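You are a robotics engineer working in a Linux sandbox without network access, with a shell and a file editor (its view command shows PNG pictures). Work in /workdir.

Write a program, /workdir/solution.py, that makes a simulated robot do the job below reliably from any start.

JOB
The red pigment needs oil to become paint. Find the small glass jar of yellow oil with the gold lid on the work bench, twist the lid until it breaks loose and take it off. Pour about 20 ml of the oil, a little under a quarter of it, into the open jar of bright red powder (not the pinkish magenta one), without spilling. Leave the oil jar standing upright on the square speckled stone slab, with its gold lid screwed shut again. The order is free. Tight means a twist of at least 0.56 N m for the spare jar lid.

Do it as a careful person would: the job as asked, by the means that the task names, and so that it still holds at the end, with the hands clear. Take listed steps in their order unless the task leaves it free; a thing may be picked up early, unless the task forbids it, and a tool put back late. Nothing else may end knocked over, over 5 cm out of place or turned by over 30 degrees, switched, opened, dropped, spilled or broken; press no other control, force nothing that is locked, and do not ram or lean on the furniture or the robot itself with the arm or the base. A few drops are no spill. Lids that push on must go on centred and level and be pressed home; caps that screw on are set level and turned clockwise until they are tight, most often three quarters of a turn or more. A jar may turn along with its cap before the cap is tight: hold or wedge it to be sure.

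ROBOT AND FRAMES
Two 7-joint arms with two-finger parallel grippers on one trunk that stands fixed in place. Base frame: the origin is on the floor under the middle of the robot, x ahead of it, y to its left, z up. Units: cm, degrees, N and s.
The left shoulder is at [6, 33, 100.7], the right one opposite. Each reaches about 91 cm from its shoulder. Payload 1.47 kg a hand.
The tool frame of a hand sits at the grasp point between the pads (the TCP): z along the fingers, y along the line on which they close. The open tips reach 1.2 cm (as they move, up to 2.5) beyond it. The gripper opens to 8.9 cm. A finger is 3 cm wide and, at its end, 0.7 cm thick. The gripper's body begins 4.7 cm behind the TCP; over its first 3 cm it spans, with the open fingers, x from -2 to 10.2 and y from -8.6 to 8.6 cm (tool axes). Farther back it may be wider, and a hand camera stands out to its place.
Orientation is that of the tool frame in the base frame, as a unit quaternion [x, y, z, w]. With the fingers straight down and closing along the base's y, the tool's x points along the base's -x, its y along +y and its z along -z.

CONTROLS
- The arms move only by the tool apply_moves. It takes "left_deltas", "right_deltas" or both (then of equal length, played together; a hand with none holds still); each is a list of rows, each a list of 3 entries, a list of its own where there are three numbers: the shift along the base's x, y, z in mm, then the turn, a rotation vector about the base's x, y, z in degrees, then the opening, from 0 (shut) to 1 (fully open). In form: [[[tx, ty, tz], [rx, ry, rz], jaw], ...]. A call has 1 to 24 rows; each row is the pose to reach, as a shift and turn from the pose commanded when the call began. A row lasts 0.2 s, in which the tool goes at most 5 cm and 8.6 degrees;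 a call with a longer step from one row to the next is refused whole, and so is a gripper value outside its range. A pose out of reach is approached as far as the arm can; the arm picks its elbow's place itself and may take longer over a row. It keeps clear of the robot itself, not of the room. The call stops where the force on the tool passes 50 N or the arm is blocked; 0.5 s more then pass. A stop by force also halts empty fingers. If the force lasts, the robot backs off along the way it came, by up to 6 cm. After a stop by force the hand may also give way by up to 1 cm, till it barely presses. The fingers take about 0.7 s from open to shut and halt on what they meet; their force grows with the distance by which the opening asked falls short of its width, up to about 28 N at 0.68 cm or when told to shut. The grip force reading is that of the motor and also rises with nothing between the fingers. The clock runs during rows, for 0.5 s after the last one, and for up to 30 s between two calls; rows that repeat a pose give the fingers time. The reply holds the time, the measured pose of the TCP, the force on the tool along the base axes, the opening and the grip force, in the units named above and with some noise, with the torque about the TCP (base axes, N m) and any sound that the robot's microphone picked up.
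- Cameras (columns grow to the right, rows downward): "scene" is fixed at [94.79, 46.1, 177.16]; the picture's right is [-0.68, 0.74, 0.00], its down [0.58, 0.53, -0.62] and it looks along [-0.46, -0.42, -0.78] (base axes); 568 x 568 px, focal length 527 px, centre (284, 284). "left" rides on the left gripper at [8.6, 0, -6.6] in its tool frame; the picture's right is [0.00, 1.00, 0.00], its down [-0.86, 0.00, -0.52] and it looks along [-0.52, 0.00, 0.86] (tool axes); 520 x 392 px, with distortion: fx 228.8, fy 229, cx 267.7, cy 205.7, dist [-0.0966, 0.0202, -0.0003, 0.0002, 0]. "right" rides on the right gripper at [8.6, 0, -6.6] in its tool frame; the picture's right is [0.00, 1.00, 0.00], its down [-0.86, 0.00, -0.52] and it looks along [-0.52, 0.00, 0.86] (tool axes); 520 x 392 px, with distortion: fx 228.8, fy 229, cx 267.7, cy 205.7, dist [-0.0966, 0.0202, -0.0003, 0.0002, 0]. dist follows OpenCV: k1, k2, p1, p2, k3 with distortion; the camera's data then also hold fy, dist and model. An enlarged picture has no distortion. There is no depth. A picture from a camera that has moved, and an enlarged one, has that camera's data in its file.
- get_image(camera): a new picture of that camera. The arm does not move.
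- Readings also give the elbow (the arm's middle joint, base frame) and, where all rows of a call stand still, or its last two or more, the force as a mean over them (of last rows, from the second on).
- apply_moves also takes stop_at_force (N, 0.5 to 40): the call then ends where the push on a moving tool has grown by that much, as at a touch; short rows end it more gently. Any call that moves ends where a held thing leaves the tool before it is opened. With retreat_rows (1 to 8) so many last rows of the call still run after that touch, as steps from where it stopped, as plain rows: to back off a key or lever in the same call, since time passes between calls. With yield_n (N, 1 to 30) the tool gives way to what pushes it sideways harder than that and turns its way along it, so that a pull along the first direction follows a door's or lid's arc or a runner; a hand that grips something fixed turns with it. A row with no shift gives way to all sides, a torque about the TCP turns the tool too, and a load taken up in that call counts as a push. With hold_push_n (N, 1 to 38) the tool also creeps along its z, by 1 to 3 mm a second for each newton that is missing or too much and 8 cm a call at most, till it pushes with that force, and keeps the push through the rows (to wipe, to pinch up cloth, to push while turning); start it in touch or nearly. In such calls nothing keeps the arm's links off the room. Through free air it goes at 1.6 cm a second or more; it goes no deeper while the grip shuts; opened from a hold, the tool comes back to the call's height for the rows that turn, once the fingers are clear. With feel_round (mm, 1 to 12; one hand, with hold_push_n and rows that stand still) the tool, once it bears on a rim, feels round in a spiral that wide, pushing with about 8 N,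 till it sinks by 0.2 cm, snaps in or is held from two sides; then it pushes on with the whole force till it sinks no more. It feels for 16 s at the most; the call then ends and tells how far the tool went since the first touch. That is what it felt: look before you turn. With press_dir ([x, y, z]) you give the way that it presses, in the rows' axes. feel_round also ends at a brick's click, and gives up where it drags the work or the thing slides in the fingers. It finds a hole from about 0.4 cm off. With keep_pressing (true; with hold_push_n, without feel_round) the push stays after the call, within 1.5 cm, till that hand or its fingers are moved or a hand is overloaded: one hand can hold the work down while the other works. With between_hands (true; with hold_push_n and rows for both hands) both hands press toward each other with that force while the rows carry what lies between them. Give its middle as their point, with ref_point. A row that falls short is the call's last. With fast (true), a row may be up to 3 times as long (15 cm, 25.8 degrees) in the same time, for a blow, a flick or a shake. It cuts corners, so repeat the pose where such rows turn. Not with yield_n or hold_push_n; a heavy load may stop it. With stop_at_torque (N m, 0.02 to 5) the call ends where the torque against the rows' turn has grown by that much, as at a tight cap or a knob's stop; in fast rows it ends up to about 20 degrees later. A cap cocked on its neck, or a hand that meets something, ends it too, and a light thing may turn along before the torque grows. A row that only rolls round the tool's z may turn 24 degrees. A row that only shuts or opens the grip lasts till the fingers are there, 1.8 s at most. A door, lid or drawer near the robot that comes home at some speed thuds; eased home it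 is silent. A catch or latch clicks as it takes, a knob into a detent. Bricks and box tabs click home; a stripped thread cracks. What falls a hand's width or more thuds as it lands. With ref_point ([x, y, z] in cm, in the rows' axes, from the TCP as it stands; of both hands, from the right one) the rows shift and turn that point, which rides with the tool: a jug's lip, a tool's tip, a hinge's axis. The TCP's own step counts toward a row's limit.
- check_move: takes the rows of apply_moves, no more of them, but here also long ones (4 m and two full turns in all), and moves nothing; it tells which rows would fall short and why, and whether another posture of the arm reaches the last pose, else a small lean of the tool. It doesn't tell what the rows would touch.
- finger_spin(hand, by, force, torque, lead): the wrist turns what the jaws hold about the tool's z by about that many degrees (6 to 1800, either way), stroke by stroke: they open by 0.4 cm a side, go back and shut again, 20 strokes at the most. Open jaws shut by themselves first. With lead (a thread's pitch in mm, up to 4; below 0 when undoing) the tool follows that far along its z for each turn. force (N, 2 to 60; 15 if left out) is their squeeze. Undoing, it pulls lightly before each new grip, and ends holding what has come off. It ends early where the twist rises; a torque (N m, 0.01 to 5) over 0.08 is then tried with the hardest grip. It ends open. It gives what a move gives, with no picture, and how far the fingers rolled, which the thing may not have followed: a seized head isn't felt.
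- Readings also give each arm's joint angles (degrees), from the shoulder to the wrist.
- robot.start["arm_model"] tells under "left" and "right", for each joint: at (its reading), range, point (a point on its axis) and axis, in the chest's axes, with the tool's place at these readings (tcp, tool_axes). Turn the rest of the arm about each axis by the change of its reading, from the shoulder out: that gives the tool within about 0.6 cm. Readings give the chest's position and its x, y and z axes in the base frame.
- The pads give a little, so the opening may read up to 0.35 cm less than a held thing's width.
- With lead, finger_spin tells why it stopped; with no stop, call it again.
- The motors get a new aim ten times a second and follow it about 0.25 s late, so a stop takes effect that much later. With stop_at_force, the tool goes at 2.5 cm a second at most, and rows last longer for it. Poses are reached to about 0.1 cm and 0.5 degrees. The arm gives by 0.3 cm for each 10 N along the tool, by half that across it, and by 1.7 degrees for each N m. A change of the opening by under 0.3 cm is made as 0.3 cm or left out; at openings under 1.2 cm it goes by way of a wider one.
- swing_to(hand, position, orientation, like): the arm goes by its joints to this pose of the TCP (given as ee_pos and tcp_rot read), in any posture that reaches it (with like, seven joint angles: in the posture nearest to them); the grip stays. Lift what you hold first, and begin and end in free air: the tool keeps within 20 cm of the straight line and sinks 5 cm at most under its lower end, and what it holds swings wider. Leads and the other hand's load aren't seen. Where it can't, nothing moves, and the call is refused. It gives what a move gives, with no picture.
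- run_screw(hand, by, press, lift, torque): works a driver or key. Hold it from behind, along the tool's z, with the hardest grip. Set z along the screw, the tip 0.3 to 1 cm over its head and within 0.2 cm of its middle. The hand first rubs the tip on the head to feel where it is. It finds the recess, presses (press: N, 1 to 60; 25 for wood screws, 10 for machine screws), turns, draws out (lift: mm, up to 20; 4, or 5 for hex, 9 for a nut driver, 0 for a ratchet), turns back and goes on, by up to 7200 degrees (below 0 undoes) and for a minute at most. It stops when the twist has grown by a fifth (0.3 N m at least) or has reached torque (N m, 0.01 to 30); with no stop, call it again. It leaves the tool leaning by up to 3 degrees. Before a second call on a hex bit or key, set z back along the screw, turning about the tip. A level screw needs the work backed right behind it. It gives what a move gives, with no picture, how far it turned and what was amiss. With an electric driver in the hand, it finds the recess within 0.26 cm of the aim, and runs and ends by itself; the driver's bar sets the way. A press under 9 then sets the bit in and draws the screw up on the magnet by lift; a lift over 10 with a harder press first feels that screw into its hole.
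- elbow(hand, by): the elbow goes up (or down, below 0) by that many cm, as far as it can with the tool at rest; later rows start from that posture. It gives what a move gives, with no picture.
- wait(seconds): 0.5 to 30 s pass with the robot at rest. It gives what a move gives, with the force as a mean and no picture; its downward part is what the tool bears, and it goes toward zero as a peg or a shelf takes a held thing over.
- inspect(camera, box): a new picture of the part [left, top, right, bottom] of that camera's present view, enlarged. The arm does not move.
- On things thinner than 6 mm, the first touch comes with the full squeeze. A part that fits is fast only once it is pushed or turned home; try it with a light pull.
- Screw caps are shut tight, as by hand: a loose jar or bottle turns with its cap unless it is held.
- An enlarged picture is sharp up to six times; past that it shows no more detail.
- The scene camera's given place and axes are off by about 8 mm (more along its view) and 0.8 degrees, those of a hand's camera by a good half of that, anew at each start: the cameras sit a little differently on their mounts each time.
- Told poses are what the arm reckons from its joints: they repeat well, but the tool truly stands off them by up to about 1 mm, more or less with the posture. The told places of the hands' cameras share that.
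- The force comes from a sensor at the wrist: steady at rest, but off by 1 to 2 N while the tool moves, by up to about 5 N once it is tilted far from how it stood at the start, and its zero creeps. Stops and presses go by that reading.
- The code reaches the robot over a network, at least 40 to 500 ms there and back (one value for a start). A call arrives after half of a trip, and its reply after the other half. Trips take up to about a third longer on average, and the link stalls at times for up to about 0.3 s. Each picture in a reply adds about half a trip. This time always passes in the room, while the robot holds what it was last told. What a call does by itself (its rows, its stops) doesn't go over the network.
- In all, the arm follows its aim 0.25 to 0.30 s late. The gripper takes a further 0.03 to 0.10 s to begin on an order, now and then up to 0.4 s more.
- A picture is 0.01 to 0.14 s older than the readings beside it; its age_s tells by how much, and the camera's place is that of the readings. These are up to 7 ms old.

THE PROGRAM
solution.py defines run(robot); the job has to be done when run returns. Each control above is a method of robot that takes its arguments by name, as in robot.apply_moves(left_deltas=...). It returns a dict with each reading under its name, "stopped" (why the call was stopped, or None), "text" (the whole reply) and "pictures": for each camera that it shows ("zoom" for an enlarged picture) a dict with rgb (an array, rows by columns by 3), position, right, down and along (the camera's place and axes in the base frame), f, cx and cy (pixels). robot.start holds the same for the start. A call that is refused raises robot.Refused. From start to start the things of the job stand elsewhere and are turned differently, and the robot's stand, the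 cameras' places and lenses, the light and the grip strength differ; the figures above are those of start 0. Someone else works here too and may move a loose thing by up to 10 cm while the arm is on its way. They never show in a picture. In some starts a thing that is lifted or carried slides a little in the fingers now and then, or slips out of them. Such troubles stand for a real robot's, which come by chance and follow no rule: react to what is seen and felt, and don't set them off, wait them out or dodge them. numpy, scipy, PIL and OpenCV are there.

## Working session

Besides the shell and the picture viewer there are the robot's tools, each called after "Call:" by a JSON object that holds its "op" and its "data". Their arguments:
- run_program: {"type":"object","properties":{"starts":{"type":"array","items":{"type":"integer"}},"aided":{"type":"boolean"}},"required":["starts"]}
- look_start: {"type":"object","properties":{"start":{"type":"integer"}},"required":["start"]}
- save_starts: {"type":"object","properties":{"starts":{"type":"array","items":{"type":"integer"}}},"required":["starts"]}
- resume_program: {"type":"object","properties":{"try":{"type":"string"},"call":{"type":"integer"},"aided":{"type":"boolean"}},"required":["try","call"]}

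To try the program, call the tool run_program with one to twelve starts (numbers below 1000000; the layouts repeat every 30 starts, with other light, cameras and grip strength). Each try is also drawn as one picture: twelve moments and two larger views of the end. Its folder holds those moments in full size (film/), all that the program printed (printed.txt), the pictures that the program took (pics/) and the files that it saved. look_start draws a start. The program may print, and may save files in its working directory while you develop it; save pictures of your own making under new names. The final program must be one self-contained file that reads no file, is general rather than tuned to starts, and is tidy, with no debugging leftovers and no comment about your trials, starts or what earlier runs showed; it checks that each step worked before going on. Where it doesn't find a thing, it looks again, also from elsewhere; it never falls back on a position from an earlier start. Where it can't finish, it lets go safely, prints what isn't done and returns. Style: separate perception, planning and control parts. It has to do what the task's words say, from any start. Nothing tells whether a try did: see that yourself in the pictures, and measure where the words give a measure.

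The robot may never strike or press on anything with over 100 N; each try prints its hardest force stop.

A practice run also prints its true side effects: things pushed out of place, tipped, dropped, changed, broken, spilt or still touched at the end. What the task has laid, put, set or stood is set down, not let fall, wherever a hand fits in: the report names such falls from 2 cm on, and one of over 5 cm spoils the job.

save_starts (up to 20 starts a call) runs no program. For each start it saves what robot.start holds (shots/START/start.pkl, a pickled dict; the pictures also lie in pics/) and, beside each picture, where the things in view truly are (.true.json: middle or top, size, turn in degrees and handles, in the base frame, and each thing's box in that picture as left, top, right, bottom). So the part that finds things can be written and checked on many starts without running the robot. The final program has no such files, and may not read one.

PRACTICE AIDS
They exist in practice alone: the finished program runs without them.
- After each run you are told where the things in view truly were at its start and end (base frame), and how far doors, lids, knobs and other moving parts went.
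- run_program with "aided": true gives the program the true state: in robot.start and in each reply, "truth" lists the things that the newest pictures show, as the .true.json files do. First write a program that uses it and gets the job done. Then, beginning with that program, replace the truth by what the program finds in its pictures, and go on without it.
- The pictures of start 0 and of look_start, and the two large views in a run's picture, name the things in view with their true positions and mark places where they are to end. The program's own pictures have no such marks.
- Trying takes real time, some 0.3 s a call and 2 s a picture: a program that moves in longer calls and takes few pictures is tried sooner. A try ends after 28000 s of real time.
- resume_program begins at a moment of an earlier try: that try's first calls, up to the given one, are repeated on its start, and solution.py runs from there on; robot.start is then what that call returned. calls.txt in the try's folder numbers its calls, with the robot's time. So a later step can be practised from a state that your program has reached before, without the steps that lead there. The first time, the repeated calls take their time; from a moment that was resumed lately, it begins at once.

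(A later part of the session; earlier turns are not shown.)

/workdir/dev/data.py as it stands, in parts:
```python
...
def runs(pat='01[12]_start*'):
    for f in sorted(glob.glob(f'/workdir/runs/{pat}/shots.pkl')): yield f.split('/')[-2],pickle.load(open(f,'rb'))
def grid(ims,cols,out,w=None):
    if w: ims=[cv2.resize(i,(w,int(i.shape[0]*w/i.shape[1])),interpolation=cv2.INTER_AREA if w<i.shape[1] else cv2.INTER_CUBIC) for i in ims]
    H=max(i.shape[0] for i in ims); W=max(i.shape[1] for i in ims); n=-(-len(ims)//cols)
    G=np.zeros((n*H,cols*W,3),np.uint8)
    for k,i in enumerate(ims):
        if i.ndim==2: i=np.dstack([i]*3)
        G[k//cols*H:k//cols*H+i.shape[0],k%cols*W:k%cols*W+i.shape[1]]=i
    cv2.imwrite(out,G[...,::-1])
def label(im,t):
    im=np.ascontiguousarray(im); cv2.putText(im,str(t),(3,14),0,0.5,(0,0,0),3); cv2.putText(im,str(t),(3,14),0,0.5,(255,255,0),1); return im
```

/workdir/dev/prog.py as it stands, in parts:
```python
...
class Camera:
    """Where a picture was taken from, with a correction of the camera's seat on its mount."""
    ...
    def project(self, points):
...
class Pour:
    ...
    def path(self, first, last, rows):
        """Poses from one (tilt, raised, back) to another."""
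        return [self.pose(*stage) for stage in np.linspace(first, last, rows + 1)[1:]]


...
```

```bash
cd /workdir && sed -n 1,430p src/f_job.py
```

```text
# ======================================================================================
# Control: what stands where
# ======================================================================================

class Bench:
    """What is known of the things on the bench, renewed by looking."""

    def __init__(self, link, hands):
        self.link, self.hands = link, hands
        self.jar = self.red_jar = self.slab = None
        self.clutter = Clutter()
        self.sights = []
        self._not_the_jar = np.zeros(PLAN.shape[:2], bool)

    def scene(self):
        return Sight(self.link.picture("scene"))

    def look(self):
        """Take a picture with each camera and note where the red jar and the slab are now."""
        self.sights = [self.scene()] + [Sight(hand.look(), hand.eye.mount) for hand in self.hands]
        self.note_slab(self.sights)
        self.note_red_jar(self.sights)

    def note_red_jar(self, sights):
        near = [] if self.red_jar is None else [around(self.red_jar, 14)]
        for where in near + [True]:
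            red_jar = find_red_jar(sights, where)
            if red_jar is not None:
                self.red_jar = red_jar
                return

    def note_slab(self, sights):
        slab = find_slab(sights, True if self.slab is None else around(self.slab.centre, 14))
        if slab is not None:
            self.slab = slab

    def note_jar(self):
        """Look for the lid of the shut jar in the latest pictures; whether it was found."""
        near = [] if self.jar is None else [around(self.jar, 14)]
        for where in near + [True]:
            for foot in (BENCH_Z, SLAB_Z):
                jar = find_lid(self.sights, foot + LID_HEIGHT, where & ~self._not_the_jar)
                if jar is not None:
                    self.jar = jar
                    return True
        return False

    def rule_out(self, place):
        self._not_the_jar |= around(place, 2.5)

    def note_clutter(self):
        self.clutter.update(self.sights, self.jar, self.red_jar, self.slab)

    def search(self):
        """Look, from several places if need be, till all three things have been seen."""
        seen_jar = False
        for lookout in [None] + LOOKOUTS:
            if lookout:
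                for hand in self.hands:
                    hand.park(lookout)
            self.look()
            seen_jar = self.note_jar() or seen_jar
            if seen_jar and self.red_jar is not None and self.slab is not None:
                break
        if not seen_jar:
            raise Unfinished("the oil jar was not found")
        self.note_clutter()

    def top_under(self, place):
        """The height of the surface at a place."""
        return SLAB_Z if self.slab is not None and self.slab.outside(place) < 0 else BENCH_Z

    def even_under(self, place):
        """Whether the jar would stand wholly on the slab or wholly on bare bench there."""
        outside = np.inf if self.slab is None else self.slab.outside(place)
        if outside < 0:
            return outside < -JAR_RADIUS - 1
        return min(outside - 1, self.clutter.to_anything(place)[0]) > JAR_RADIUS + 0.5


# ======================================================================================
# Control: carrying the shut jar
# ======================================================================================

class Carrier:
    """Moves the shut jar, gripped from above and kept close over the bench."""

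    def __init__(self, hand, bench):
        self.hand, self.bench = hand, bench
        self.lid = None         # the lid's middle in the tool frame while the jar is held

    def bring(self, goal, arrived):
        """Carry the jar to goal() till arrived() holds; ends with the open hand over the jar."""
        self.hand.eye.forget_jar()
        self._go_over_jar(swing=True)
        for _ in range(12):
            if not self._see_jar():
                self.hand.park()
                self.bench.search()
                self._go_over_jar(swing=True)
            elif arrived():
                return
            elif self._grasp():
                self._carry(goal)
                self._set_down()
                self._go_over_jar()
        raise Unfinished("the oil jar could not be carried to its place")

    def let_go(self):
        if self.lid is not None:
            self._set_down()

    def _axes(self):
        azimuth = choose_top_azimuth(self.hand.name, self.bench.jar, self.bench.clutter)
        return azimuth, tool_axes(azimuth, TOP_PITCH)

    def _go_over_jar(self, swing=False):
        azimuth, axes = self._axes()
        over = at(within_reach(self.hand.name, self.bench.jar, 64, 8), BENCH_Z + 26)
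        if swing:
            self.hand.swing(over, axes, top_posture(self.hand.name, azimuth))
        else:
            self.hand.move(over, axes)

    def _see_jar(self):
        """Make sure from above where the jar is, and go after it if it has been moved."""
        bench, hand = self.bench, self.hand
        for _ in range(3):
            expected = bench.jar
            bench.look()
            if not bench.note_jar():
                return False
            bench.note_clutter()
            if gap(bench.jar, expected) > 5:
                self._go_over_jar()
                continue
            picture = hand.look()
            lid = at(bench.jar, bench.top_under(bench.jar) + LID_HEIGHT)
            loose = hand.eye.fit(picture, LID, lid, spread=ANY_HEIGHT, reach=2)
            if loose.support < 0.5 or abs(loose.centre[2] - lid[2]) > 3:
                bench.rule_out(bench.jar)
                return False
            return self._locate(picture)
        return False

    def _locate(self, picture):
        bench = self.bench
        lid = at(bench.jar, bench.top_under(bench.jar) + LID_HEIGHT)
        fit = self.hand.eye.locate_jar(picture, LID, lid)
        if fit:
            bench.jar = fit.centre[:2]
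        return fit is not None

    def _grasp(self):
        """Close in on the jar, looking on the way, and grip it; whether it is held."""
        bench, hand = self.bench, self.hand
        axes = self._axes()[1]
        foot = bench.top_under(bench.jar)
        for twist, height in ((35, 17.0), (0, 12.0)):
            expected = bench.jar
            hand.move(at(expected, foot + height), turn(UP * twist) @ axes)
            if not self._locate(hand.look()) or gap(bench.jar, expected) > 1.5:
                self._go_over_jar()
                return False
        hand.move(at(bench.jar, foot + 12))
        if not hand.feel(at(bench.jar, foot + TOP_GRASP_HEIGHT), axes, step=1):
            hand.grip(0)
            if hand.holds(JAR_RADIUS):
                hand.eye.jar_pinched(hand.position, hand.axes[:, 1])
                self._locate(hand.look())
                self.lid = hand.axes.T @ (at(bench.jar, foot + LID_HEIGHT) - hand.position)
                return True
            hand.grip(1)
        hand.rise(8)
        self._go_over_jar()
        return False

    def _lid_in_base(self):
        return self.hand.position + self.hand.axes @ self.lid

    def _slid(self, picture):
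        """See how the jar hangs in the fingers; whether it has slid or is gone."""
        hand = self.hand
        if hand.width < 5:
            self.lid = None
            return True
        expected = self._lid_in_base()
        fits = [hand.eye.fit(picture, LID, expected - drop * UP, hand.level_frame(), IN_FINGERS)
                for drop in (0, 1.5, 3)]
        fit = max(fits, key=lambda fit: fit.support)
        if fit.support < 0.35:
            return True
        if expected[2] - fit.centre[2] < 0.6 and lean(fit.axis) < 10:
            return False
        self.lid = hand.axes.T @ (fit.centre - hand.position)
        return True

    def _go(self, places, foot, **options):
        """Take the jar along the places with its foot at this height; why it stopped, or None."""
        hand = self.hand
        axes, poses = hand.axes, []
        outwards = azimuth_of(hand.position[:2] - SHOULDER[hand.name])
        for place in places:
            turned = turn(UP * (azimuth_of(place - SHOULDER[hand.name]) - outwards)) @ axes
            poses.append((at(place, foot + LID_HEIGHT) - turned @ self.lid, turned))
        return hand.try_follow(poses, **options)

    def _carry(self, goal):
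        """Carry in short legs, with a look after each; ends early where the jar slides."""
        bench, hand = self.bench, self.hand
        passed, target, route = [bench.jar], None, []
        for _ in range(30):
            if target is None or gap(goal(), target) > 3:
                target = goal()
                route = carry_route(passed[-1], target, bench.clutter)
            if not len(route):
                return
            leg, route = route[:5], route[5:]
            by_slab = bench.slab is not None and bench.slab.outside([passed[-1], *leg]).min() < 7
            foot = SLAB_Z + 1.3 if by_slab else BENCH_Z + 1.8
            rise = foot + LID_HEIGHT - self._lid_in_base()[2]
            stopped = abs(rise) > 0.4 and hand.try_follow(hand.line(hand.position + rise * UP, step=1))
            stopped = stopped or self._go(leg, foot, **({"stop_at_force": 6} if by_slab else {}))
            picture = hand.look()
            bench.jar = hand.position[:2]
            if self._slid(picture) or stopped:
                self._seek_even_ground(passed, foot)
                return
            passed += list(leg)
            if by_slab:
                bench.note_slab([Sight(picture, hand.eye.mount), bench.scene()])

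    def _seek_even_ground(self, passed, foot):
        """Go back along the way, if need be, to where the jar can be set down."""
        if self.lid is None or self.bench.even_under(self.bench.jar):
            return
        place = next((place for place in passed[::-1] if self.bench.even_under(place)), passed[0])
        self.hand.feel(self.hand.position + (foot + LID_HEIGHT - self._lid_in_base()[2]) * UP)
        here = self._lid_in_base()[:2]
        self._go(np.linspace(here, place, int(gap(here, place) / 2) + 2), foot, stop_at_force=8)

    def _set_down(self):
        """Lower the jar till it stands, let go and rise."""
        hand = self.hand
        if self.lid is not None:
            lid = self._lid_in_base()
            self.bench.jar = lid[:2]
            down = lid[2] - LID_HEIGHT - BENCH_Z + 1
            hand.feel(hand.position - down * UP, force=3, step=0.25)
        self.lid = None
        hand.grip(1)
        hand.eye.forget_jar()
        hand.rise(10)


# ======================================================================================
# Control: holding the jar and pouring
# ======================================================================================

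class Holder:
    """The hand that holds the jar from the side, reads its level and carries it while open."""

    LOW = 1.2       # the open jar travels this close over the bench, so that it cannot fall far

    def __init__(self, hand, bench):
        self.hand, self.bench = hand, bench
        self.azimuth = None
        self.jar = None         # where the jar stands, as this hand sees it
        self.mouth = None       # the middle of the jar's mouth in the tool frame
        self.engaged = False    # whether the fingers are round the jar
        self._mouth_as_gripped = None

    def take_hold(self, station):
        """Come up to the shut jar, looking on the way, and grip it; whether it is held."""
        hand, bench = self.hand, self.bench
        self.azimuth, self.jar = station.azimuth, bench.jar
        hand.swing(*self.pose(12, 15), HOLD_POSTURE)
        crowding = station_cost(station, bench.clutter, bench.slab)
        bench.look()
        bench.note_clutter()
        if not self._locate(LID) or station_cost(station, bench.clutter, bench.slab) > crowding + 9:
            return False
        self.engaged = True
        if self._approach(LID, (12, 6, 0)) and self._close(LID):
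            return True
        self.let_go()
        return False

    def let_go(self):
        """Stand the jar on the bench, open the fingers and draw back."""
        if self.engaged:
            self.engaged = False
            self.stand_jar()
            self.hand.grip(1)
            self.hand.move(self.hand.position - 10 * heading(self.azimuth) + UP)
            self.hand.move(at(self.hand.position, BENCH_Z + 24))

    def pose(self, back=0.0, raised=0.0):
        return holder_pose(self.jar, self.azimuth, back, raised)

    def _locate(self, shape, picture=None):
        height = LID_HEIGHT if shape is LID else JAR_HEIGHT
        fit = self.hand.eye.locate_jar(picture or self.hand.look(), shape,
                                       at(self.jar, BENCH_Z + height))
        if fit is None or gap(fit.centre, self.jar) > 2:
            return False
        self.jar = fit.centre[:2]
        return True

    def _approach(self, shape, distances):
        """Close in stage by stage; whether the way was free and the jar is where it was."""
        return all(not self.hand.feel(*self.pose(back), force=6, step=1.5) and self._locate(shape)
                   for back in distances)

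    def _close(self, shape):
        hand = self.hand
        hand.settle(*self.pose())
        hand.grip(0)
        if not hand.holds(JAR_RADIUS):
            return False
        hand.eye.jar_pinched(hand.position, hand.axes[:, 1])
        if not self._locate(shape, None if shape is LID else self._rim_picture()):
            return False
        self.mouth = hand.axes.T @ (at(self.jar, BENCH_Z + JAR_HEIGHT) - hand.position)
        self._mouth_as_gripped = self.mouth
        return True

    def _rim_picture(self):
        return self.hand.zoom(self.hand.look(), at(self.jar, BENCH_Z + JAR_HEIGHT - 0.7), 3.3)

    def release(self):
        """Let the open jar stand free between the fingers, and go after it if it has slipped."""
        hand, held = self.hand, self.hand.holds(JAR_RADIUS)
        self.stand_jar()
        hand.grip(1)
        hand.eye.forget_jar()
        if not (held and self._locate(RIM)):
            self._seek_open_jar()

    def _seek_open_jar(self):
        """Draw back, look for the jar's rim round about its last place, and come up to it."""
        hand = self.hand
        for back, raised in ((6, 3), (9, 6), (12, 4)):
            position, axes = self.pose(back, raised)
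            hand.move(at(position, hand.position[2]), axes, step=1.5)
            hand.feel(position, step=1)
            fit = find_rim(hand.eye, hand.look(), self.jar)
            if fit:
                self.jar = fit.centre[:2]
                if self._approach(RIM, (5, 0)):
                    return
        raise Unfinished("the open jar was not found again")

    def read_level(self):
        """Look into the released jar from several heights; the oil's level, or None."""
        hand, levels = self.hand, []
        for raised in (3, 5, 4, 6.5):
            hand.move(*self.pose(raised=raised))
            picture = self._rim_picture()
            if self._locate(RIM, picture):
                level = oil_level(picture, hand.eye.mount, self.jar)
                levels += [] if level is None else [level]
            if len(levels) > 1 and np.ptp(levels[-2:]) < 0.08:
                break
        return float(np.median(levels)) if levels else None

    def grip_again(self):
        """Grip the released jar."""
        for _ in range(3):
            if not self.hand.feel(*self.pose(), step=1) and self._close(RIM):
                return
            self.release()
        raise Unfinished("the open jar could not be gripped again")

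    def lid_on_neck(self):
        """The fit of a lid that lies or is screwed on the held jar, or None."""
        fit = self.hand.eye.fit(self.hand.look(), LID, at(self.jar, BENCH_Z + LID_HEIGHT),
                                spread=ON_NECK)
        return fit if fit.support > 0.5 else None

    def firm(self, slack):
        """See where the open jar's mouth is in the hand; whether it has slid by less than this."""
        hand = self.hand
        if not hand.holds(JAR_RADIUS):
            return False
        frame = hand.axes @ tool_axes(0, HOLD_PITCH).T
        expected = hand.position + hand.axes @ self.mouth
        fit = hand.eye.fit(hand.look(), RIM, expected, frame, IN_FINGERS, reach=1.2)
        if fit.support < 0.35:
            return False
        self.mouth = hand.axes.T @ (fit.centre - hand.position)
        return np.linalg.norm(self.mouth - self._mouth_as_gripped) < slack

    def carry_to(self, goal):
        """Take the open jar low over the bench in short legs; where it slides, grip it anew."""
        hand = self.hand
        for _ in range(16):
            if not self.firm(0.8):
                self.release()
                self.grip_again()
            elif gap(self.jar, goal) < 0.5:
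                return
            else:
                place = self.jar + (goal - self.jar) * min(8 / gap(self.jar, goal), 1)
                position, axes = holder_pose(place, self.azimuth, raised=self.LOW)
                if position[2] - hand.position[2] > 0.5:
                    hand.try_follow(hand.line(at(hand.position, position[2]), step=0.5))
                if hand.holds(JAR_RADIUS):
                    hand.feel(position, axes, force=6)
                self.jar = (hand.position + hand.axes @ self.mouth)[:2]
        raise Unfinished("the open jar could not be carried over the bench")

    def stand_jar(self):
        """Lower the upright jar till it stands, if it is still between the fingers."""
        hand = self.hand
        if hand.holds(JAR_RADIUS) and hand.position[2] > self.pose(raised=0.3)[0][2]:
            hand.feel(at(hand.position, self.pose(raised=-0.3)[0][2]), force=3, step=0.25)


# ======================================================================================
# Control: pouring
# ======================================================================================

class Pourer:
    """Takes the held open jar to the red jar, tips it and brings it back."""

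    def __init__(self, holder, bench):
        self.holder, self.hand, self.bench = holder, holder.hand, bench
        self.pour = None
```

```bash
cd /workdir && sed -n 431,860p src/f_job.py
```

```text
    def pour_at(self, onset, tilt):
        """Pour at a tilt; the tilt that was reached, or None if nothing was poured."""
        holder = self.holder
        station, reached = Station(holder.jar, holder.azimuth), None
        for _ in range(3):
            holder.carry_to(self._lifting_place(station))
            self.pour = Pour(self.bench.red_jar, holder.azimuth, holder.mouth)
            try:
                if self._lift() and self._aim():
                    reached = self._tip(onset, tilt)
                    break
            finally:
                self._come_down()
        holder.carry_to(station.place)
        return reached

    def _lifting_place(self, station):
        bench = self.bench
        places = lifting_places(station, bench.red_jar, bench.clutter, bench.slab)
        for place in islice(places, 20):
            if self.hand.reaches([holder_pose(place, station.azimuth, back, raised)
                                  for back, raised in ((0, 18), (0, 0), (8, 2), (0, 0))]):
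                return place
        return station.place

    def _lift(self):
        """Raise the jar slowly above the things on the bench; whether it is still firm."""
        hand = self.hand
        hand.try_follow(hand.line(at(hand.position, BENCH_Z + 22), step=0.8))
        return self._firm()

    def _firm(self):
        firm = self.holder.firm(1.6)
        self.pour.mouth = self.holder.mouth
        return firm

    def _aim(self):
        """Bring the half-tipped jar over the red jar's mouth; whether it is ready to pour."""
        hand, bench, pour = self.hand, self.bench, self.pour
        self._choose_azimuth()
        hand.move(*pour.pose(*pour.UPRIGHT), step=2.5)
        hand.follow(pour.path(pour.UPRIGHT, pour.LOOK, 8))
        for sidestep in (0, 0, 0, 0, 8, -8, 0, 0):
            hand.move(pour.pose(*pour.LOOK)[0] + sidestep * heading(pour.azimuth + 90))
            red_jar, exact = self._see_red_jar()
            if red_jar is None:
                bench.note_red_jar([bench.scene()])
                pour.red_jar = bench.red_jar
                continue
            moved, pour.red_jar, bench.red_jar = gap(red_jar, pour.red_jar), red_jar, red_jar
            if moved > 2.5 or sidestep or not exact:
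                continue
            hand.move(*pour.pose(*pour.READY))
            still = find_red_jar([Sight(hand.look(), hand.eye.mount)], around(red_jar, 14))
            if still is not None and gap(still, red_jar) < 3.2:
                return self._firm()
        return False

    def _choose_azimuth(self):
        pour = self.pour
        for twist in (0, -15, 15, -30, 30, -45):
            pour.azimuth = self.holder.azimuth + twist
            if self.hand.reaches([pour.pose(*pour.UPRIGHT), pour.pose(*pour.LOOK), pour.pose(60),
                                  pour.pose(80)]):
                return
        raise Unfinished("the red jar is out of reach")

    def _see_red_jar(self):
        """The red jar's place or None, and whether the powder's whole outline was made out."""
        picture, eye = self.hand.look(), self.hand.eye
        rough = find_red_jar([Sight(picture, eye.mount)], around(self.pour.red_jar, 14))
        if rough is None:
            return None, False
        fit = eye.fit(picture, POWDER, at(rough, BENCH_Z), spread=FILLED, reach=2.5)
        return (fit.centre[:2], True) if fit.support > 0.55 else (rough, False)

    def _tilt(self):
        return lean(self.hand.axes @ tool_axes(0, HOLD_PITCH).T @ UP)

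    def _tip(self, onset, tilt):
        """Tip slowly past the tilt where the oil starts to run, let it drain, and tip back."""
        hand, pour = self.hand, self.pour
        brink = min(onset, tilt) - 4
        hand.follow(pour.path(pour.READY, (brink, 0, 0), 8))
        hand.follow(pour.path((brink, 0, 0), (tilt - 1.2, 0, 0), int(tilt - brink) + 1))
        for _ in range(8):
            if tilt - self._tilt() < 0.15:
                break
            hand.follow([pour.pose(min(tilt, self._tilt() + 0.5))])
        hand.link.wait(6)
        reached = self._tilt()
        hand.follow(pour.path((tilt, 0, 0), (45, 1, 0), 6))
        hand.link.wait(1.5)
        return reached

    def _come_down(self):
        """Right the jar and lower it over the place from which it was lifted."""
        hand, holder, pour = self.hand, self.holder, self.pour
        position, axes = holder.pose(raised=holder.LOW)
        if self._tilt() > 10:
            hand.move(at(hand.position, max(hand.position[2], pour.pose(*pour.UPRIGHT)[0][2])))
            hand.move(axes=tool_axes(pour.azimuth, HOLD_PITCH))
        if gap(hand.position, position) > 1:
            hand.move(at(position, hand.position[2]), axes, step=2.5)
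        if hand.holds(JAR_RADIUS) and hand.position[2] > position[2] + 5:
            hand.try_follow(hand.line(position + 4 * UP, axes, step=1.5))
        if hand.holds(JAR_RADIUS):
            hand.feel(position, axes, force=3, step=0.4)


# ======================================================================================
# Control: the lid
# ======================================================================================

class Capper:
    """The hand that unscrews the lid of the held jar, lays it aside and screws it on again."""

    SWING = 45.0            # degrees to either side; more would bring it to the holder's camera
    THREAD_PITCH = 1.35
    LOOSE_OPENING = 0.84
    TORQUE = TIGHT_NM + 0.2

    def __init__(self, hand, holder, bench):
        self.hand, self.holder, self.bench = hand, holder, bench
        self.offset = np.zeros(2)   # the jar's place for this hand less that for the holder
        self.bias = None            # what a fit of the lid between the fingers is off by
        self.lid = None             # the middle of the lid where it was last laid down
        self.carrying = False

    def take_off(self):
        self._survey()
        self._unscrew()
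        for _ in range(4):
            if self._lay_lid_down():
                return
            self._pick_up_lid()
        raise Unfinished("the lid could not be laid aside")

    def screw_on(self):
        """Screw the lid tight and check it; a lid that sits askew is taken off and set anew."""
        for _ in range(4):
            self._pick_up_lid()
            if self._seat():
                tight = self._tighten()
                self.let_go()
                if tight and self._lid_is_home():
                    return
                self._unscrew()
            if self._lay_lid_down():
                self.holder.release()
                self.holder.grip_again()
        raise Unfinished("the lid could not be screwed tight")

    def let_go(self):
        """Lay a loose lid down, open the fingers and rise."""
        hand = self.hand
        if self.carrying:
            self._lay_lid_down()
        if hand.opening < 1:
            hand.grip(1)
            hand.rise(4)
            hand.move(at(hand.position, BENCH_Z + 20), self._axes(0))

    def _jar(self, height):
        """The point on the jar's axis at this height over the middle of the shut lid."""
        return at(self.holder.jar + self.offset, BENCH_Z + LID_HEIGHT + height)

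    def _axes(self, roll):
        return tool_axes(self.holder.azimuth + roll, 90)

    def _axes_beside_jar(self, place):
        """Fingers down, with the bulk of the hand turned away from the jar."""
        return tool_axes(np.clip(azimuth_of(place[:2] - self.holder.jar), -30, 120), 90)

    def _survey(self):
        """Look at the lid from three sides, which also shows where this hand's camera sits."""
        hand = self.hand
        hand.eye.forget_jar()
        hand.swing(self._jar(14), self._axes(0), LID_POSTURE)
        for roll, height in ((0, 14), (self.SWING, 7), (-self.SWING, 5)):
            hand.move(self._jar(height), self._axes(roll))
            fit = hand.eye.locate_jar(hand.look(), LID, self._jar(0))
            if fit is None:
                raise Unfinished("the lid could not be made out from above")
            self.offset = fit.centre[:2] - self.holder.jar

    def _grip_lid(self, lid, axes):
        hand, position = self.hand, lid + LID_GRASP_ABOVE * UP
        if hand.opening != self.LOOSE_OPENING:
            hand.grip(self.LOOSE_OPENING)
        hand.move(at(position, max(hand.position[2], position[2])), axes)
        if hand.position[2] > position[2] + 1 and hand.feel(position):
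            raise Unfinished("something is in the way of the fingers at the lid")
        hand.settle(position, axes)
        hand.grip(0)
        if not hand.holds(LID_RADIUS):
            raise Unfinished("the fingers did not close on the lid")

    def _lid_in_hand(self):
        """The fit of the lid between the fingers, or None."""
        hand = self.hand
        if not hand.holds(LID_RADIUS):
            return None
        expected = hand.position - LID_GRASP_ABOVE * UP
        fit = hand.eye.fit(hand.look(), LID, expected, hand.level_frame(), IN_FINGERS, reach=1.2)
        return fit if fit.support > 0.5 else None

    def _turn(self, angle, **options):
        """Turn the lid about the jar's axis, following the thread; why it stopped, or None."""
        hand = self.hand
        axis = at(self._jar(0), hand.position[2])
        poses = [(axis + turn(UP * a) @ (hand.position - axis) + UP * self.THREAD_PITCH * a / 360,
                  turn(UP * a) @ hand.axes) for a in np.linspace(0, angle, int(abs(angle) / 4))[1:]]
        return hand.try_follow(poses, **options)

    def _unscrew(self):
        """Turn the lid stroke by stroke till a light pull lifts it off."""
        hand = self.hand
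        for stroke in range(8):
            self._grip_lid(self._jar(0.2 if stroke else 0), self._axes(-self.SWING))
            if self.bias is None:
                fit = self._lid_in_hand()
                self.bias = hand.axes.T @ (fit.centre - self._jar(0)) if fit else np.zeros(3)
            if self._turn(self.SWING + 20) or stroke == 0:
                continue
            if not hand.feel(hand.position + 1.5 * UP, force=4, step=0.15) or not hand.holds(LID_RADIUS):
                self.carrying = True
                return
        raise Unfinished("the lid did not come off")

    def _carry_lid(self, position, axes):
        """Rise over the jar's top and go across; whether the lid is still in the fingers."""
        hand = self.hand
        for goal in ((at(hand.position, position[2]), None), (position, axes)):
            stopped = hand.holds(LID_RADIUS) and hand.try_follow(hand.line(*goal))
            if stopped and hand.holds(LID_RADIUS):
                raise Unfinished(f"the hand with the lid stopped short: {stopped}")
        self.carrying = hand.holds(LID_RADIUS)
        return self.carrying

    def _lay_lid_down(self):
        """Lay the lid on a bare spot and wait over it; whether it got there."""
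        hand, bench = self.hand, self.bench
        place = choose_lid_place(self.holder.jar, self.holder.azimuth, bench.clutter, bench.slab)
        self.lid = None
        if not self._carry_lid(at(place, self._jar(5)[2]), self._axes_beside_jar(place)):
            return False
        lid = at(place, bench.top_under(place) + LID_HALF)
        hand.feel(lid + 5 * UP, step=1)
        if hand.holds(LID_RADIUS):
            hand.feel(lid + (LID_GRASP_ABOVE - 0.5) * UP, force=3, step=0.2)
        self.lid, self.carrying = lid, False
        hand.grip(self.LOOSE_OPENING)
        hand.rise(4)
        return True

    def _see_lid_lying(self, place):
        """The middle of a lid that lies near this place under the hand, or None."""
        expected = at(place, self.bench.top_under(place) + LID_HALF)
        fit = self.hand.eye.fit(self.hand.look(), LID, expected, spread=LYING, reach=1.5)
        return fit.centre if fit.support > 0.5 else None

    def _seek_lid(self):
        """Look for a lid that has slipped or been moved; its middle and the axes to grip it."""
        hand, bench = self.hand, self.bench
        hand.grip(self.LOOSE_OPENING)
        hand.move(at(hand.position, BENCH_Z + 26))
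        fit = self.holder.lid_on_neck()
        if fit:
            return fit.centre + at(self.offset, 0), self._axes(0)
        where = around(hand.position, 30) & ~around(self.holder.jar, 5)
        for _ in range(3):
            sights = [bench.scene(), Sight(hand.look(), hand.eye.mount)]
            place = find_lid(sights, BENCH_Z + LID_HALF, where)
            if place is None:
                hand.move(self._jar(20) + 8 * heading(self.holder.azimuth), self._axes(0))
                continue
            axes = self._axes_beside_jar(place)
            hand.move(at(place, BENCH_Z + 14), axes)
            lid = self._see_lid_lying(place)
            if lid is not None:
                return lid, axes
            where &= ~around(place, 3)
        raise Unfinished("the lid was not found again")

    def _pick_up_lid(self):
        lid = None if self.lid is None else self._see_lid_lying(self.lid)
        if lid is None:
            self._grip_lid(*self._seek_lid())
        else:
            self._grip_lid(lid, self._axes_beside_jar(lid))
        self.carrying = True

    def _seat(self):
        """Set the lid level on the neck; whether it has sunk over the rim."""
        hand, low_enough = self.hand, self._jar(0.55)[2]
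        for _ in range(3):
            fit = self._carry_lid(self._jar(5), self._axes(self.SWING)) and self._lid_in_hand()
            if not fit:
                return False
            middle = hand.axes.T @ (fit.centre - hand.position) - self.bias
            axes = turn(np.degrees(np.cross(fit.axis, UP))) @ hand.axes
            hand.settle(self._jar(1.4) - axes @ middle, axes)
            hand.feel(hand.position - 1.6 * UP, force=4, step=0.12)
            if (hand.position + hand.axes @ middle)[2] > low_enough:
                hand.try_follow(hand.line() * 3, hold_push_n=6, feel_round=4)
            if (hand.position + hand.axes @ middle)[2] < low_enough:
                self.carrying = False
                return True
        return False

    def _tighten(self):
        """Turn the lid clockwise stroke by stroke; whether the torque has been reached."""
        for _ in range(6):
            stopped = self._turn(-2 * self.SWING + 15, hold_push_n=5, stop_at_torque=self.TORQUE)
            if stopped and "torque" in stopped:
                return True
            self._grip_lid(self._jar(0.05), self._axes(self.SWING - 10))
        return False

    def _lid_is_home(self):
        """Whether the lid sits level and all the way down on the jar."""
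        fit = self.holder.lid_on_neck()
        return bool(fit) and fit.centre[2] < self._jar(0.2)[2] and lean(fit.axis) < 3


# ======================================================================================
# The job
# ======================================================================================

class Job:
    def __init__(self, robot):
        link = Link(robot)
        self.left, self.right = Hand(link, "left"), Hand(link, "right")
        self.bench = Bench(link, (self.left, self.right))
        self.holder = Holder(self.right, self.bench)
        self.pourer = Pourer(self.holder, self.bench)
        self.capper = Capper(self.left, self.holder, self.bench)
        self.carriers = {hand: Carrier(hand, self.bench) for hand in (self.left, self.right)}
        self.undone = ["take the lid off", "pour the oil", "screw the lid shut",
                       "stand the jar on the slab"]

    def do(self):
        self.bench.search()
        self.hold_jar()
        self.capper.take_off()
        self.undone.remove("take the lid off")
        if attempt(self.dose):
            self.undone.remove("pour the oil")
        else:
            self.holder.release()
        self.holder.grip_again()
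        self.capper.screw_on()
        self.undone.remove("screw the lid shut")
        self.put_on_slab()
        self.undone.remove("stand the jar on the slab")

    def let_go(self):
        """Set down whatever is still held and take the hands away from it."""
        for worker in (*self.carriers.values(), self.capper, self.holder):
            attempt(worker.let_go)

    def hold_jar(self):
        """Bring the jar to where both hands can work on it, and hold it there."""
        bench = self.bench
        for _ in range(4):
            goal = choose_station(bench.jar, bench.clutter, bench.slab).place
            if goal is not bench.jar:
                near, other = (self.right, self.left) if bench.jar[1] < -3 else (self.left, self.right)
                other.park()
                self.carriers[near].bring(lambda: goal, lambda: gap(bench.jar, goal) < 1.5)
            self.left.park()
            if self.holder.take_hold(choose_side(bench.jar, bench.clutter, bench.slab)):
                return
            bench.search()
        raise Unfinished("the oil jar could not be taken hold of")

    def dose(self):
        """Pour, read how far the level has sunk, and add what is missing."""
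        bench, holder = self.bench, self.holder
        holder.release()
        first = level = holder.read_level()
        lag = 0.0           # how much higher the level stays than the tilt alone would have it
        for _ in range(4):
            bench.note_red_jar([bench.scene()])
            if level is None or bench.red_jar is None:
                raise Unfinished("the oil's level or the red jar could not be seen")
            holder.grip_again()
            target = first - DOSE_ML / ML_PER_CM
            tilt = self.pourer.pour_at(tilt_for(level - lag), tilt_for(target - lag))
            holder.release()
            level = holder.read_level()
            if tilt is not None and level is not None:
                poured = (first - level) * ML_PER_CM
                print(f"Poured {poured:.1f} ml of oil so far.")
                if poured > DOSE_ML - 2.5:
                    return
                lag = level - level_left(tilt) - AFTER_RUN
        raise Unfinished("too little oil came out")

    def put_on_slab(self):
        bench = self.bench
        self.holder.let_go()
        self.right.move(self.right.position + [-3, -8, 6])
        bench.jar = self.holder.jar
        if bench.slab is None:
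            bench.search()
        if bench.slab is None:
            raise Unfinished("the slab was not found")
        self.carriers[self.left].bring(lambda: within_reach("left", bench.slab.centre, 70, 4),
                                       lambda: bench.slab.outside(bench.jar) < -JAR_RADIUS - 2)


def attempt(step):
    """Run a step; whether it came to its end."""
    try:
        step()
    except Unfinished as trouble:
        print(f"Stopped: {trouble}.")
        return False
    return True


def run(robot):
    job = Job(robot)
    attempt(job.do)
    job.let_go()
    print("Not done: " + "; ".join(job.undone) + "." if job.undone else "All steps are done.")
```

```bash
cd /workdir && cat dev/spy.py dev/data.py dev/ed.py dev/build.sh; ls runs | tail -20; cat runs/020_start23/printed.txt | tail -30
```

```text
"""Development wrapper: logs calls and compares estimates with the truth; the program itself never sees the truth."""
import sys, pickle, contextlib, traceback, functools, time
import numpy as np
import prog
np.set_printoptions(precision=2,suppress=True,linewidth=220)
class Spy:
    def __init__(s,robot):
        s.r=robot; s.Refused=robot.Refused; s.known={}; s.n=0; s.last=robot.start; s.saved=[]; s.rel={}; s.hook=None; s.tag=''; s.real={}
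        s.note(robot.start); s.start={k:v for k,v in robot.start.items() if k!='truth'}
    def note(s,r):
        for t in r.get('truth') or []:
            o=s.known.get(t['name'])
            if o and 'dye root' not in t['name'] and np.linalg.norm(np.array(o['centre'])-t['centre'])>.75:
                held='spare' in t['name'] and min(s.last['left_grip_width'],s.last['right_grip_width'])<7.2
                if not held: print('  MOVED',s.n,s.last['time_s'],t['name'],o['centre'],t['centre'])
            s.known[t['name']]=t
    def __getattr__(s,name):
        def f(**k):
            if s.hook: k=s.hook(s,name,k) or k
            t0=time.time(); r=getattr(s.r,name)(**k); s.n+=1; s.real[name]=s.real.get(name,0)+time.time()-t0
            if 'left_ee_pos' in r: s.last=r
            if r.get('stopped'): print('    STOP',s.n,name,r['stopped'][:130])
            std=('time_s','left_','right_','chest','stopped in','taken','every row')
            ex=[l[:200] for l in r['text'].split('\n') if l and not l.startswith(std) and 'joints allow' not in l and 'times; it has' not in l]
            if ex: print('    ',s.n,name,ex)
            s.note(r)
            if 'left_ee_pos' in r and s.known:
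                for h in ('left','right'):
                    if not 5<r[h+'_grip_width']<6.9: s.rel.pop(h,None); continue
                    p=np.array(r[h+'_ee_pos']); R=prog.Rotation.from_quat(r[h+'_tcp_rot']).as_matrix()
                    n='spare jar lid' if R[2,2]<-.98 else 'spare jar'
                    if not any(t['name']==n for t in r.get('truth') or []): continue
                    v=R.T@(np.array(s.known[n]['centre'])-p)
                    if h in s.rel and np.linalg.norm(v-s.rel[h])>.25: print('  SLIDE',s.n,r['time_s'],h,n,v-s.rel[h],'tilt',s.known[n]['tilt'],'w',r[h+'_grip_width'],'z',s.known[n]['foot_top_z']); s.rel[h]=v
                    s.rel.setdefault(h,v)
            for c,p in r.get('pictures',{}).items():
                s.saved.append(dict(pic=p,cam=k.get('camera'),tag=s.tag,n=s.n,known=dict(s.known),last={a:b for a,b in s.last.items() if a not in('pictures','truth','text')}))
            return {a:b for a,b in r.items() if a!='truth'}
        return f
    def T(s,n): return np.array(s.known[n]['centre']) if n in s.known else np.full(3,np.nan)
def watch(spy):
    def wrap(cls,name,after=None):
        f=getattr(cls,name); f=getattr(f,'__wrapped__',f)
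        @functools.wraps(f)
        def g(self,*a,**k):
            old=spy.tag; spy.tag=name
            if after is None: print(f'[{spy.n} t={spy.last["time_s"]}] {cls.__name__}.{name}',*[x for x in a if not isinstance(x,dict) and not callable(x)])
            try: r=f(self,*a,**k)
            finally: spy.tag=old
            if after: 
                m=after(self,r,*a,**k)
                if m: print(f'  [{spy.n}] {name}',m)
            elif r is not None: print(f'  [{spy.n}] {name} ->',r)
            return r
        setattr(cls,name,g)
    def fit(self,r,pic,shape,*a,**k):
        if r is None: return 'None'
        if spy.tag=='_seek_open_jar' and r.support<.55: return
        L=spy.known.get('spare jar'); 
        ref=spy.T('spare jar lid') if shape is prog.LID else spy.T('red pigment jar')*[1,1,0]+[0,0,86] if shape is prog.POWDER else spy.T('spare jar')+r.axis*4.3
        return f"{'lid' if shape is prog.LID else 'red' if shape is prog.POWDER else 'rim'} in {spy.tag} at {r.centre} err {r.centre-ref} lean {prog.lean(r.axis):.1f} sup {r.support:.2f}"
    wrap(prog.Eye,'fit',fit); wrap(prog.Eye,'locate_jar',lambda self,r,*a,**k: str(fit(self,r,*a,**k))+f' m {self.mount}')
    def look(self,r):
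        e=lambda a,n: 'None' if a is None else '%.1f'%prog.gap(a,spy.T(n))
        return f"red {e(self.red_jar,'red pigment jar')} slab {e(self.slab and self.slab.centre,'granite grinding slab')}"
    wrap(prog.Bench,'look',look)
    for cls in (prog.Carrier,prog.Holder,prog.Pourer,prog.Capper,prog.Job,prog.Bench):
        for n in ('search','bring','_grasp','_carry','_set_down','_seek_even_ground','take_hold','release','_seek_open_jar','read_level','grip_again','carry_to','_lifting_place','_lift','_come_down','pour_at','_aim','_tip','_lid_is_home','_survey','_unscrew','_lay_lid_down','_pick_up_lid','_seek_lid','_seat','_tighten','screw_on','_turn','let_go'):
            if hasattr(cls,n): wrap(cls,n)
    for cls,n in ((prog.Carrier,'_see_jar'),(prog.Carrier,'_slid'),(prog.Holder,'_close'),(prog.Holder,'firm'),(prog.Pourer,'_see_red_jar'),(prog.Capper,'_lid_in_hand'),(prog.Capper,'_see_lid_lying'),(prog.Holder,'lid_on_neck')):
        if hasattr(cls,n): wrap(cls,n,lambda *a,**k: None)
    def grip(self,r,o):
        l=spy.last; h=self.name; t=spy.known.get('spare jar lid',{})
        return f"{h} {o} p {self.position} w {self.width} g {l[h+'_grasp_force']} F {l[h+'_force']} T {l[h+'_wrist_torque']} J {np.round(l[h+'_joint angles']).astype(int)} lid {t.get('centre')} {t.get('yaw')} {t.get('tilt')} jar {spy.T('spare jar')} {spy.known.get('spare jar',{}).get('yaw')}"
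    wrap(prog.Hand,'grip',grip)
    wrap(prog.Link,'wait',lambda self,r,s: f"{s} tilt {prog.lean(prog.Rotation.from_quat(spy.last['right_tcp_rot']).as_matrix()@prog.tool_axes(0,8).T@prog.UP):.2f} J {np.round(spy.last['right_joint angles']).astype(int)}")
    lv=getattr(prog.oil_level,'__wrapped__',prog.oil_level)
    @functools.wraps(lv)
    def level(*a): r=lv(*a); print('  level',r); return r
    prog.oil_level=level
def main(robot,body=None,hook=None,keep=True):
    with open('log.txt','w') as f, contextlib.redirect_stdout(f):
        spy=Spy(robot); spy.hook=hook; watch(spy); t=time.time()
        try: (body or prog.run)(spy)
        except Exception: traceback.print_exc(file=f)
        print('END calls',spy.n,'sim',spy.last['time_s'],'real %.0f'%(time.time()-t),'pics',len(spy.saved),{k:round(v) for k,v in spy.real.items()})
        if keep: pickle.dump(dict(shots=spy.saved),open('shots.pkl','wb'))
    print(*[l[:150] for l in open('log.txt') if l.startswith(('Stopped','Not done','poured','Poured','All steps','Traceback','END','  MOVED'))][:12],sep='')
import pickle, json, glob, numpy as np, cv2
def start(n):
    st=pickle.load(open(f'/workdir/shots/{n}/start.pkl','rb')); T={}
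    for c in ('left','right','scene'):
        for t in json.load(open(f'/workdir/shots/{n}/pics/000_{c}.true.json'))['things']: T[t['name']]=t
    return st,T
def runs(pat='01[12]_start*'):
    for f in sorted(glob.glob(f'/workdir/runs/{pat}/shots.pkl')): yield f.split('/')[-2],pickle.load(open(f,'rb'))
def grid(ims,cols,out,w=None):
    if w: ims=[cv2.resize(i,(w,int(i.shape[0]*w/i.shape[1])),interpolation=cv2.INTER_AREA if w<i.shape[1] else cv2.INTER_CUBIC) for i in ims]
    H=max(i.shape[0] for i in ims); W=max(i.shape[1] for i in ims); n=-(-len(ims)//cols)
    G=np.zeros((n*H,cols*W,3),np.uint8)
    for k,i in enumerate(ims):
        if i.ndim==2: i=np.dstack([i]*3)
        G[k//cols*H:k//cols*H+i.shape[0],k%cols*W:k%cols*W+i.shape[1]]=i
    cv2.imwrite(out,G[...,::-1])
def label(im,t):
    im=np.ascontiguousarray(im); cv2.putText(im,str(t),(3,14),0,0.5,(0,0,0),3); cv2.putText(im,str(t),(3,14),0,0.5,(255,255,0),1); return im
def sub(p,a,b,n=1):
    s=open(p).read(); assert s.count(a)==n,(p,a,s.count(a)); open(p,'w').write(s.replace(a,b))
def between(p,a,b,new):
    s=open(p).read(); i=s.index(a); j=s.index(b,i); open(p,'w').write(s[:i]+new+s[j:])
A,B,C,P,H,F=['/workdir/src/'+n+'.py' for n in ('a_head','b_see','c_fit','d_plan','e_hand','f_job')]
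cd /workdir; cat src/*.py > dev/prog.py
017_start16
018_start16
019_start12
019_start14
019_start15
019_start16
019_start17
019_start5
020_start15
020_start16
020_start18
020_start19
020_start20
020_start21
020_start23
020_start24
020_start26
020_start27
020_start28
020_start29
Stopped: the open jar was not found again.
Stopped: the open jar was not found again.
Stopped: the right hand stopped short: the pose is out of reach.
Not done: pour the oil; screw the lid shut; stand the jar on the slab.
END calls 166 sim 236.2 real 1039 pics 55 {'get_image': 117, 'swing_to': 34, 'apply_moves': 764, 'inspect': 8, 'check_move': 11, 'wait': 90}
```

```bash
cd /workdir && grep -n "release\|\[13[0-9]\]\|\[14[0-9]\]" runs/020_start23/log.txt | cut -c1-220 | tail -40
cat > dev/v23.py <<'E'
import sys; sys.path.insert(0,'/workdir/dev')
from data import *
import prog
from prog import *
d=pickle.load(open('/workdir/runs/020_start23/shots.pkl','rb'))['shots']
ims=[]
for s in d:
    if s['cam']=='right' and s['n']>=70 and s['tag'] in('release','_seek_open_jar','firm','locate_jar','fit') or s['n'] in (134,139,144):
        print(s['n'],s['tag'],s['cam'])
sel=[s for s in d if s['n'] in (134,139,144)]+[s for s in d if s['tag']=='release'][:1]
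for s in sel:
    im=s['pic']['rgb'].copy(); cam=Camera(s['pic']); c=np.array(s['known']['spare jar']['centre'])+[0,0,4.3]
    u=cam.project(c).astype(int)
    im=cv2.resize(im[max(u[1]-75,0):u[1]+75,u[0]-100:u[0]+100],None,fx=4,fy=4,interpolation=cv2.INTER_CUBIC)
    ims.append(label(im,s['n']))
grid(ims,2,'/workdir/dev/o.png')
E
python dev/v23.py
```

```text
51:[76 t=110.6] Holder.release
53:  [78] locate_jar rim in release at [46.09 -0.01 94.62] err [ 0.09 -0.01  0.02] lean 0.0 sup 0.79 m [-0.01  0.66 -0.34  0.13  0.26 -0.31]
89:  [131] fit rim in firm at [46.07 -0.04 95.74] err [0.14 0.09 0.04] lean 1.9 sup 0.83
90:  [131] pour_at -> 71.22935555433297
91:[131 t=178.9] Holder.release
93:  [133] grip right 1 p [45.57 -0.57 90.78] w 8.87 g 0.0 F [-0.5, 1.6, 1.1] T [-0.17, 0.1, -0.22] J [  28    3    5  152  160   58 -172] lid [47.3, 17.9, 86.5] 35.0 0 jar [46.   0.1 90.3] -110.0
94:  [134] locate_jar None m [-0.01  0.63 -0.36 -0.02  0.31 -0.32]
96:  [137] fit rim in _seek_open_jar at [46.17  0.17 94.61] err [0.17 0.07 0.01] lean 0.0 sup 0.69
97:  [137] fit rim in _seek_open_jar at [46.18  0.17 94.61] err [0.18 0.07 0.01] lean 0.0 sup 0.75
98:  [137] fit rim in _seek_open_jar at [46.19  0.19 94.6 ] err [0.19 0.09 0.  ] lean 0.0 sup 0.73
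99:  [137] fit rim in _seek_open_jar at [46.18  0.19 94.6 ] err [0.18 0.09 0.  ] lean 0.0 sup 0.71
100:  [137] fit rim in _seek_open_jar at [46.2   0.22 94.6 ] err [ 0.2   0.12 -0.  ] lean 0.0 sup 0.69
101:  [139] locate_jar None m [-0.01  0.63 -0.36 -0.02  0.31 -0.32]
102:  [142] fit rim in _seek_open_jar at [46.18  0.16 94.61] err [0.18 0.06 0.01] lean 0.0 sup 0.82
103:  [142] fit rim in _seek_open_jar at [46.19  0.18 94.61] err [0.19 0.08 0.01] lean 0.0 sup 0.82
104:  [142] fit rim in _seek_open_jar at [46.19  0.16 94.61] err [0.19 0.06 0.01] lean 0.0 sup 0.84
105:  [142] fit rim in _seek_open_jar at [46.19  0.17 94.61] err [0.19 0.07 0.01] lean 0.0 sup 0.84
106:  [144] locate_jar None m [-0.01  0.63 -0.36 -0.02  0.31 -0.32]
107:  [147] fit rim in _seek_open_jar at [43.74 -2.48 94.6 ] err [-2.26 -2.58 -0.  ] lean 0.0 sup 0.56
108:  [147] fit rim in _seek_open_jar at [43.77 -2.45 94.59] err [-2.23 -2.55 -0.01] lean 0.0 sup 0.56
109:  [147] fit rim in _seek_open_jar at [43.95 -2.51 94.58] err [-2.05 -2.61 -0.02] lean 0.0 sup 0.57
111:[147 t=204.5] Holder.release
112:  [148] grip right 1 p [37.95 -9.62 94.74] w 8.87 g 0.0 F [-0.6, 1.6, 1.1] T [-0.15, 0.11, -0.25] J [  24  -29    2  174  147   51 -161] lid [47.3, 17.9, 86.5] 35.0 0 jar [46.   0.1 90.3] -110.0
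78 release right
100 firm right
103 firm right
105 firm right
113 firm right
129 firm right
131 firm right
134 release right
137 _seek_open_jar right
139 _seek_open_jar right
142 _seek_open_jar right
144 _seek_open_jar right
147 _seek_open_jar right
151 _seek_open_jar right
153 _seek_open_jar right
156 _seek_open_jar right
158 _seek_open_jar right
161 _seek_open_jar right
```

View /workdir/dev/o.png

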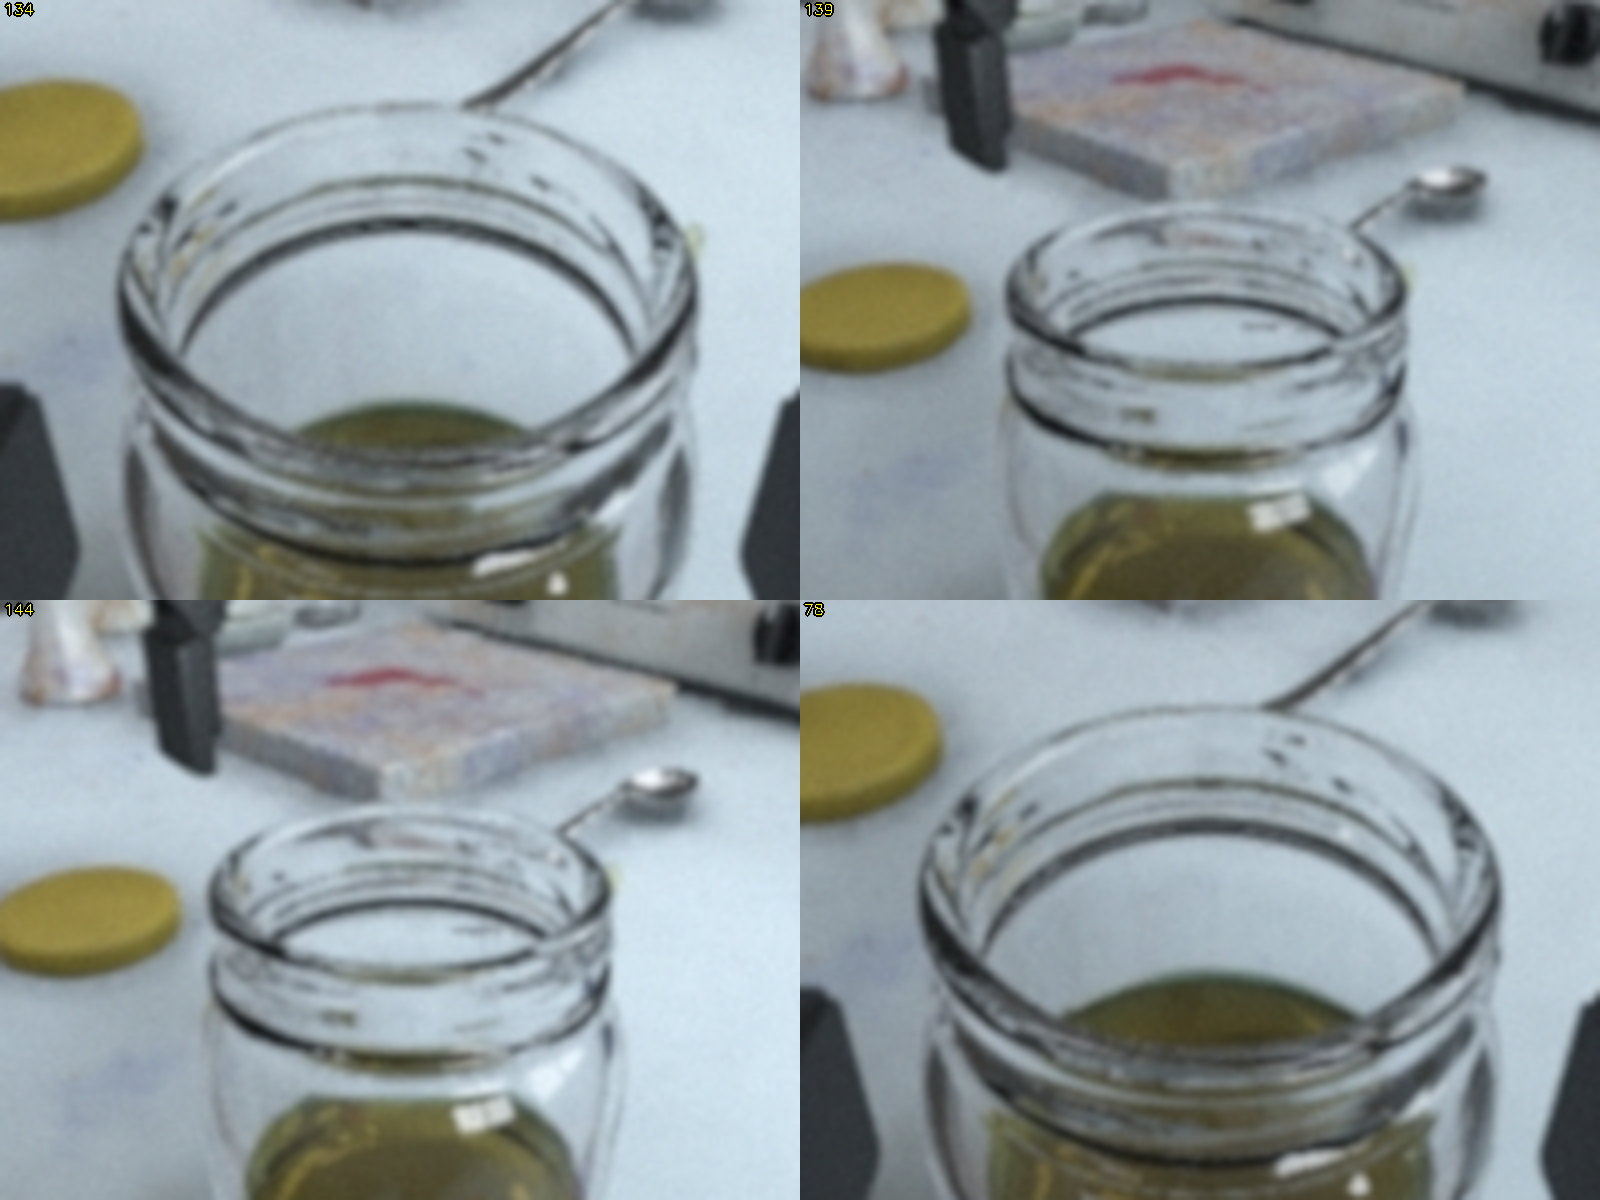

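```bash
cd /workdir && cat > dev/mkrim.py <<'E'
import sys,re; sys.path.insert(0,'/workdir/dev')
from data import *
import prog
from prog import *
out=[]
for name,d in runs('0[12][0-9]_start*'):
    log=open(f'/workdir/runs/{name}/log.txt').read()
    ms=[(int(a),np.array(b.split(),float)) for a,b in re.findall(r'\[(\d+)\] locate_jar .* in (?:release|read_level|_close|grip_again) .* m \[(.*)\]',log)]
    if not ms or name[:3] not in('019','020','013','014','015','016','012'): continue
    m=ms[-1][1]
    for s in d['shots']:
        if s['cam']!='right' or s['tag'] not in('release','_seek_open_jar','firm','read_level','_close','grip_again'): continue
        J=s['known'].get('spare jar'); L=s['known'].get('spare jar lid')
        if not J or not L or np.linalg.norm(np.array(J['centre'])-L['centre'])<6: continue
        out.append(dict(run=name,n=s['n'],tag=s['tag'],pic=s['pic'],mount=m,jar=J,last=s['last']))
print(len(out)); 
from collections import Counter
print(Counter((o['tag'],'dist' in o['pic']) for o in out)); print(Counter(o['run'][:3] for o in out))
pickle.dump(out,open('/workdir/dev/rim.pkl','wb'))
E
python dev/mkrim.py; ls -la dev/rim.pkl; df -h /workdir | tail -1
```

```text
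/dev/vda        252G  4.8G   77G   6% /Traceback (most recent call last):
  File "/workdir/dev/mkrim.py", line 7, in <module>
    log=open(f'/workdir/runs/{name}/log.txt').read()
        ~~~~^^^^^^^^^^^^^^^^^^^^^^^^^^^^^^^^^
FileNotFoundError: [Errno 2] No such file or directory: '/workdir/runs/011_start1/log.txt'
ls: cannot access 'dev/rim.pkl': No such file or directory
```

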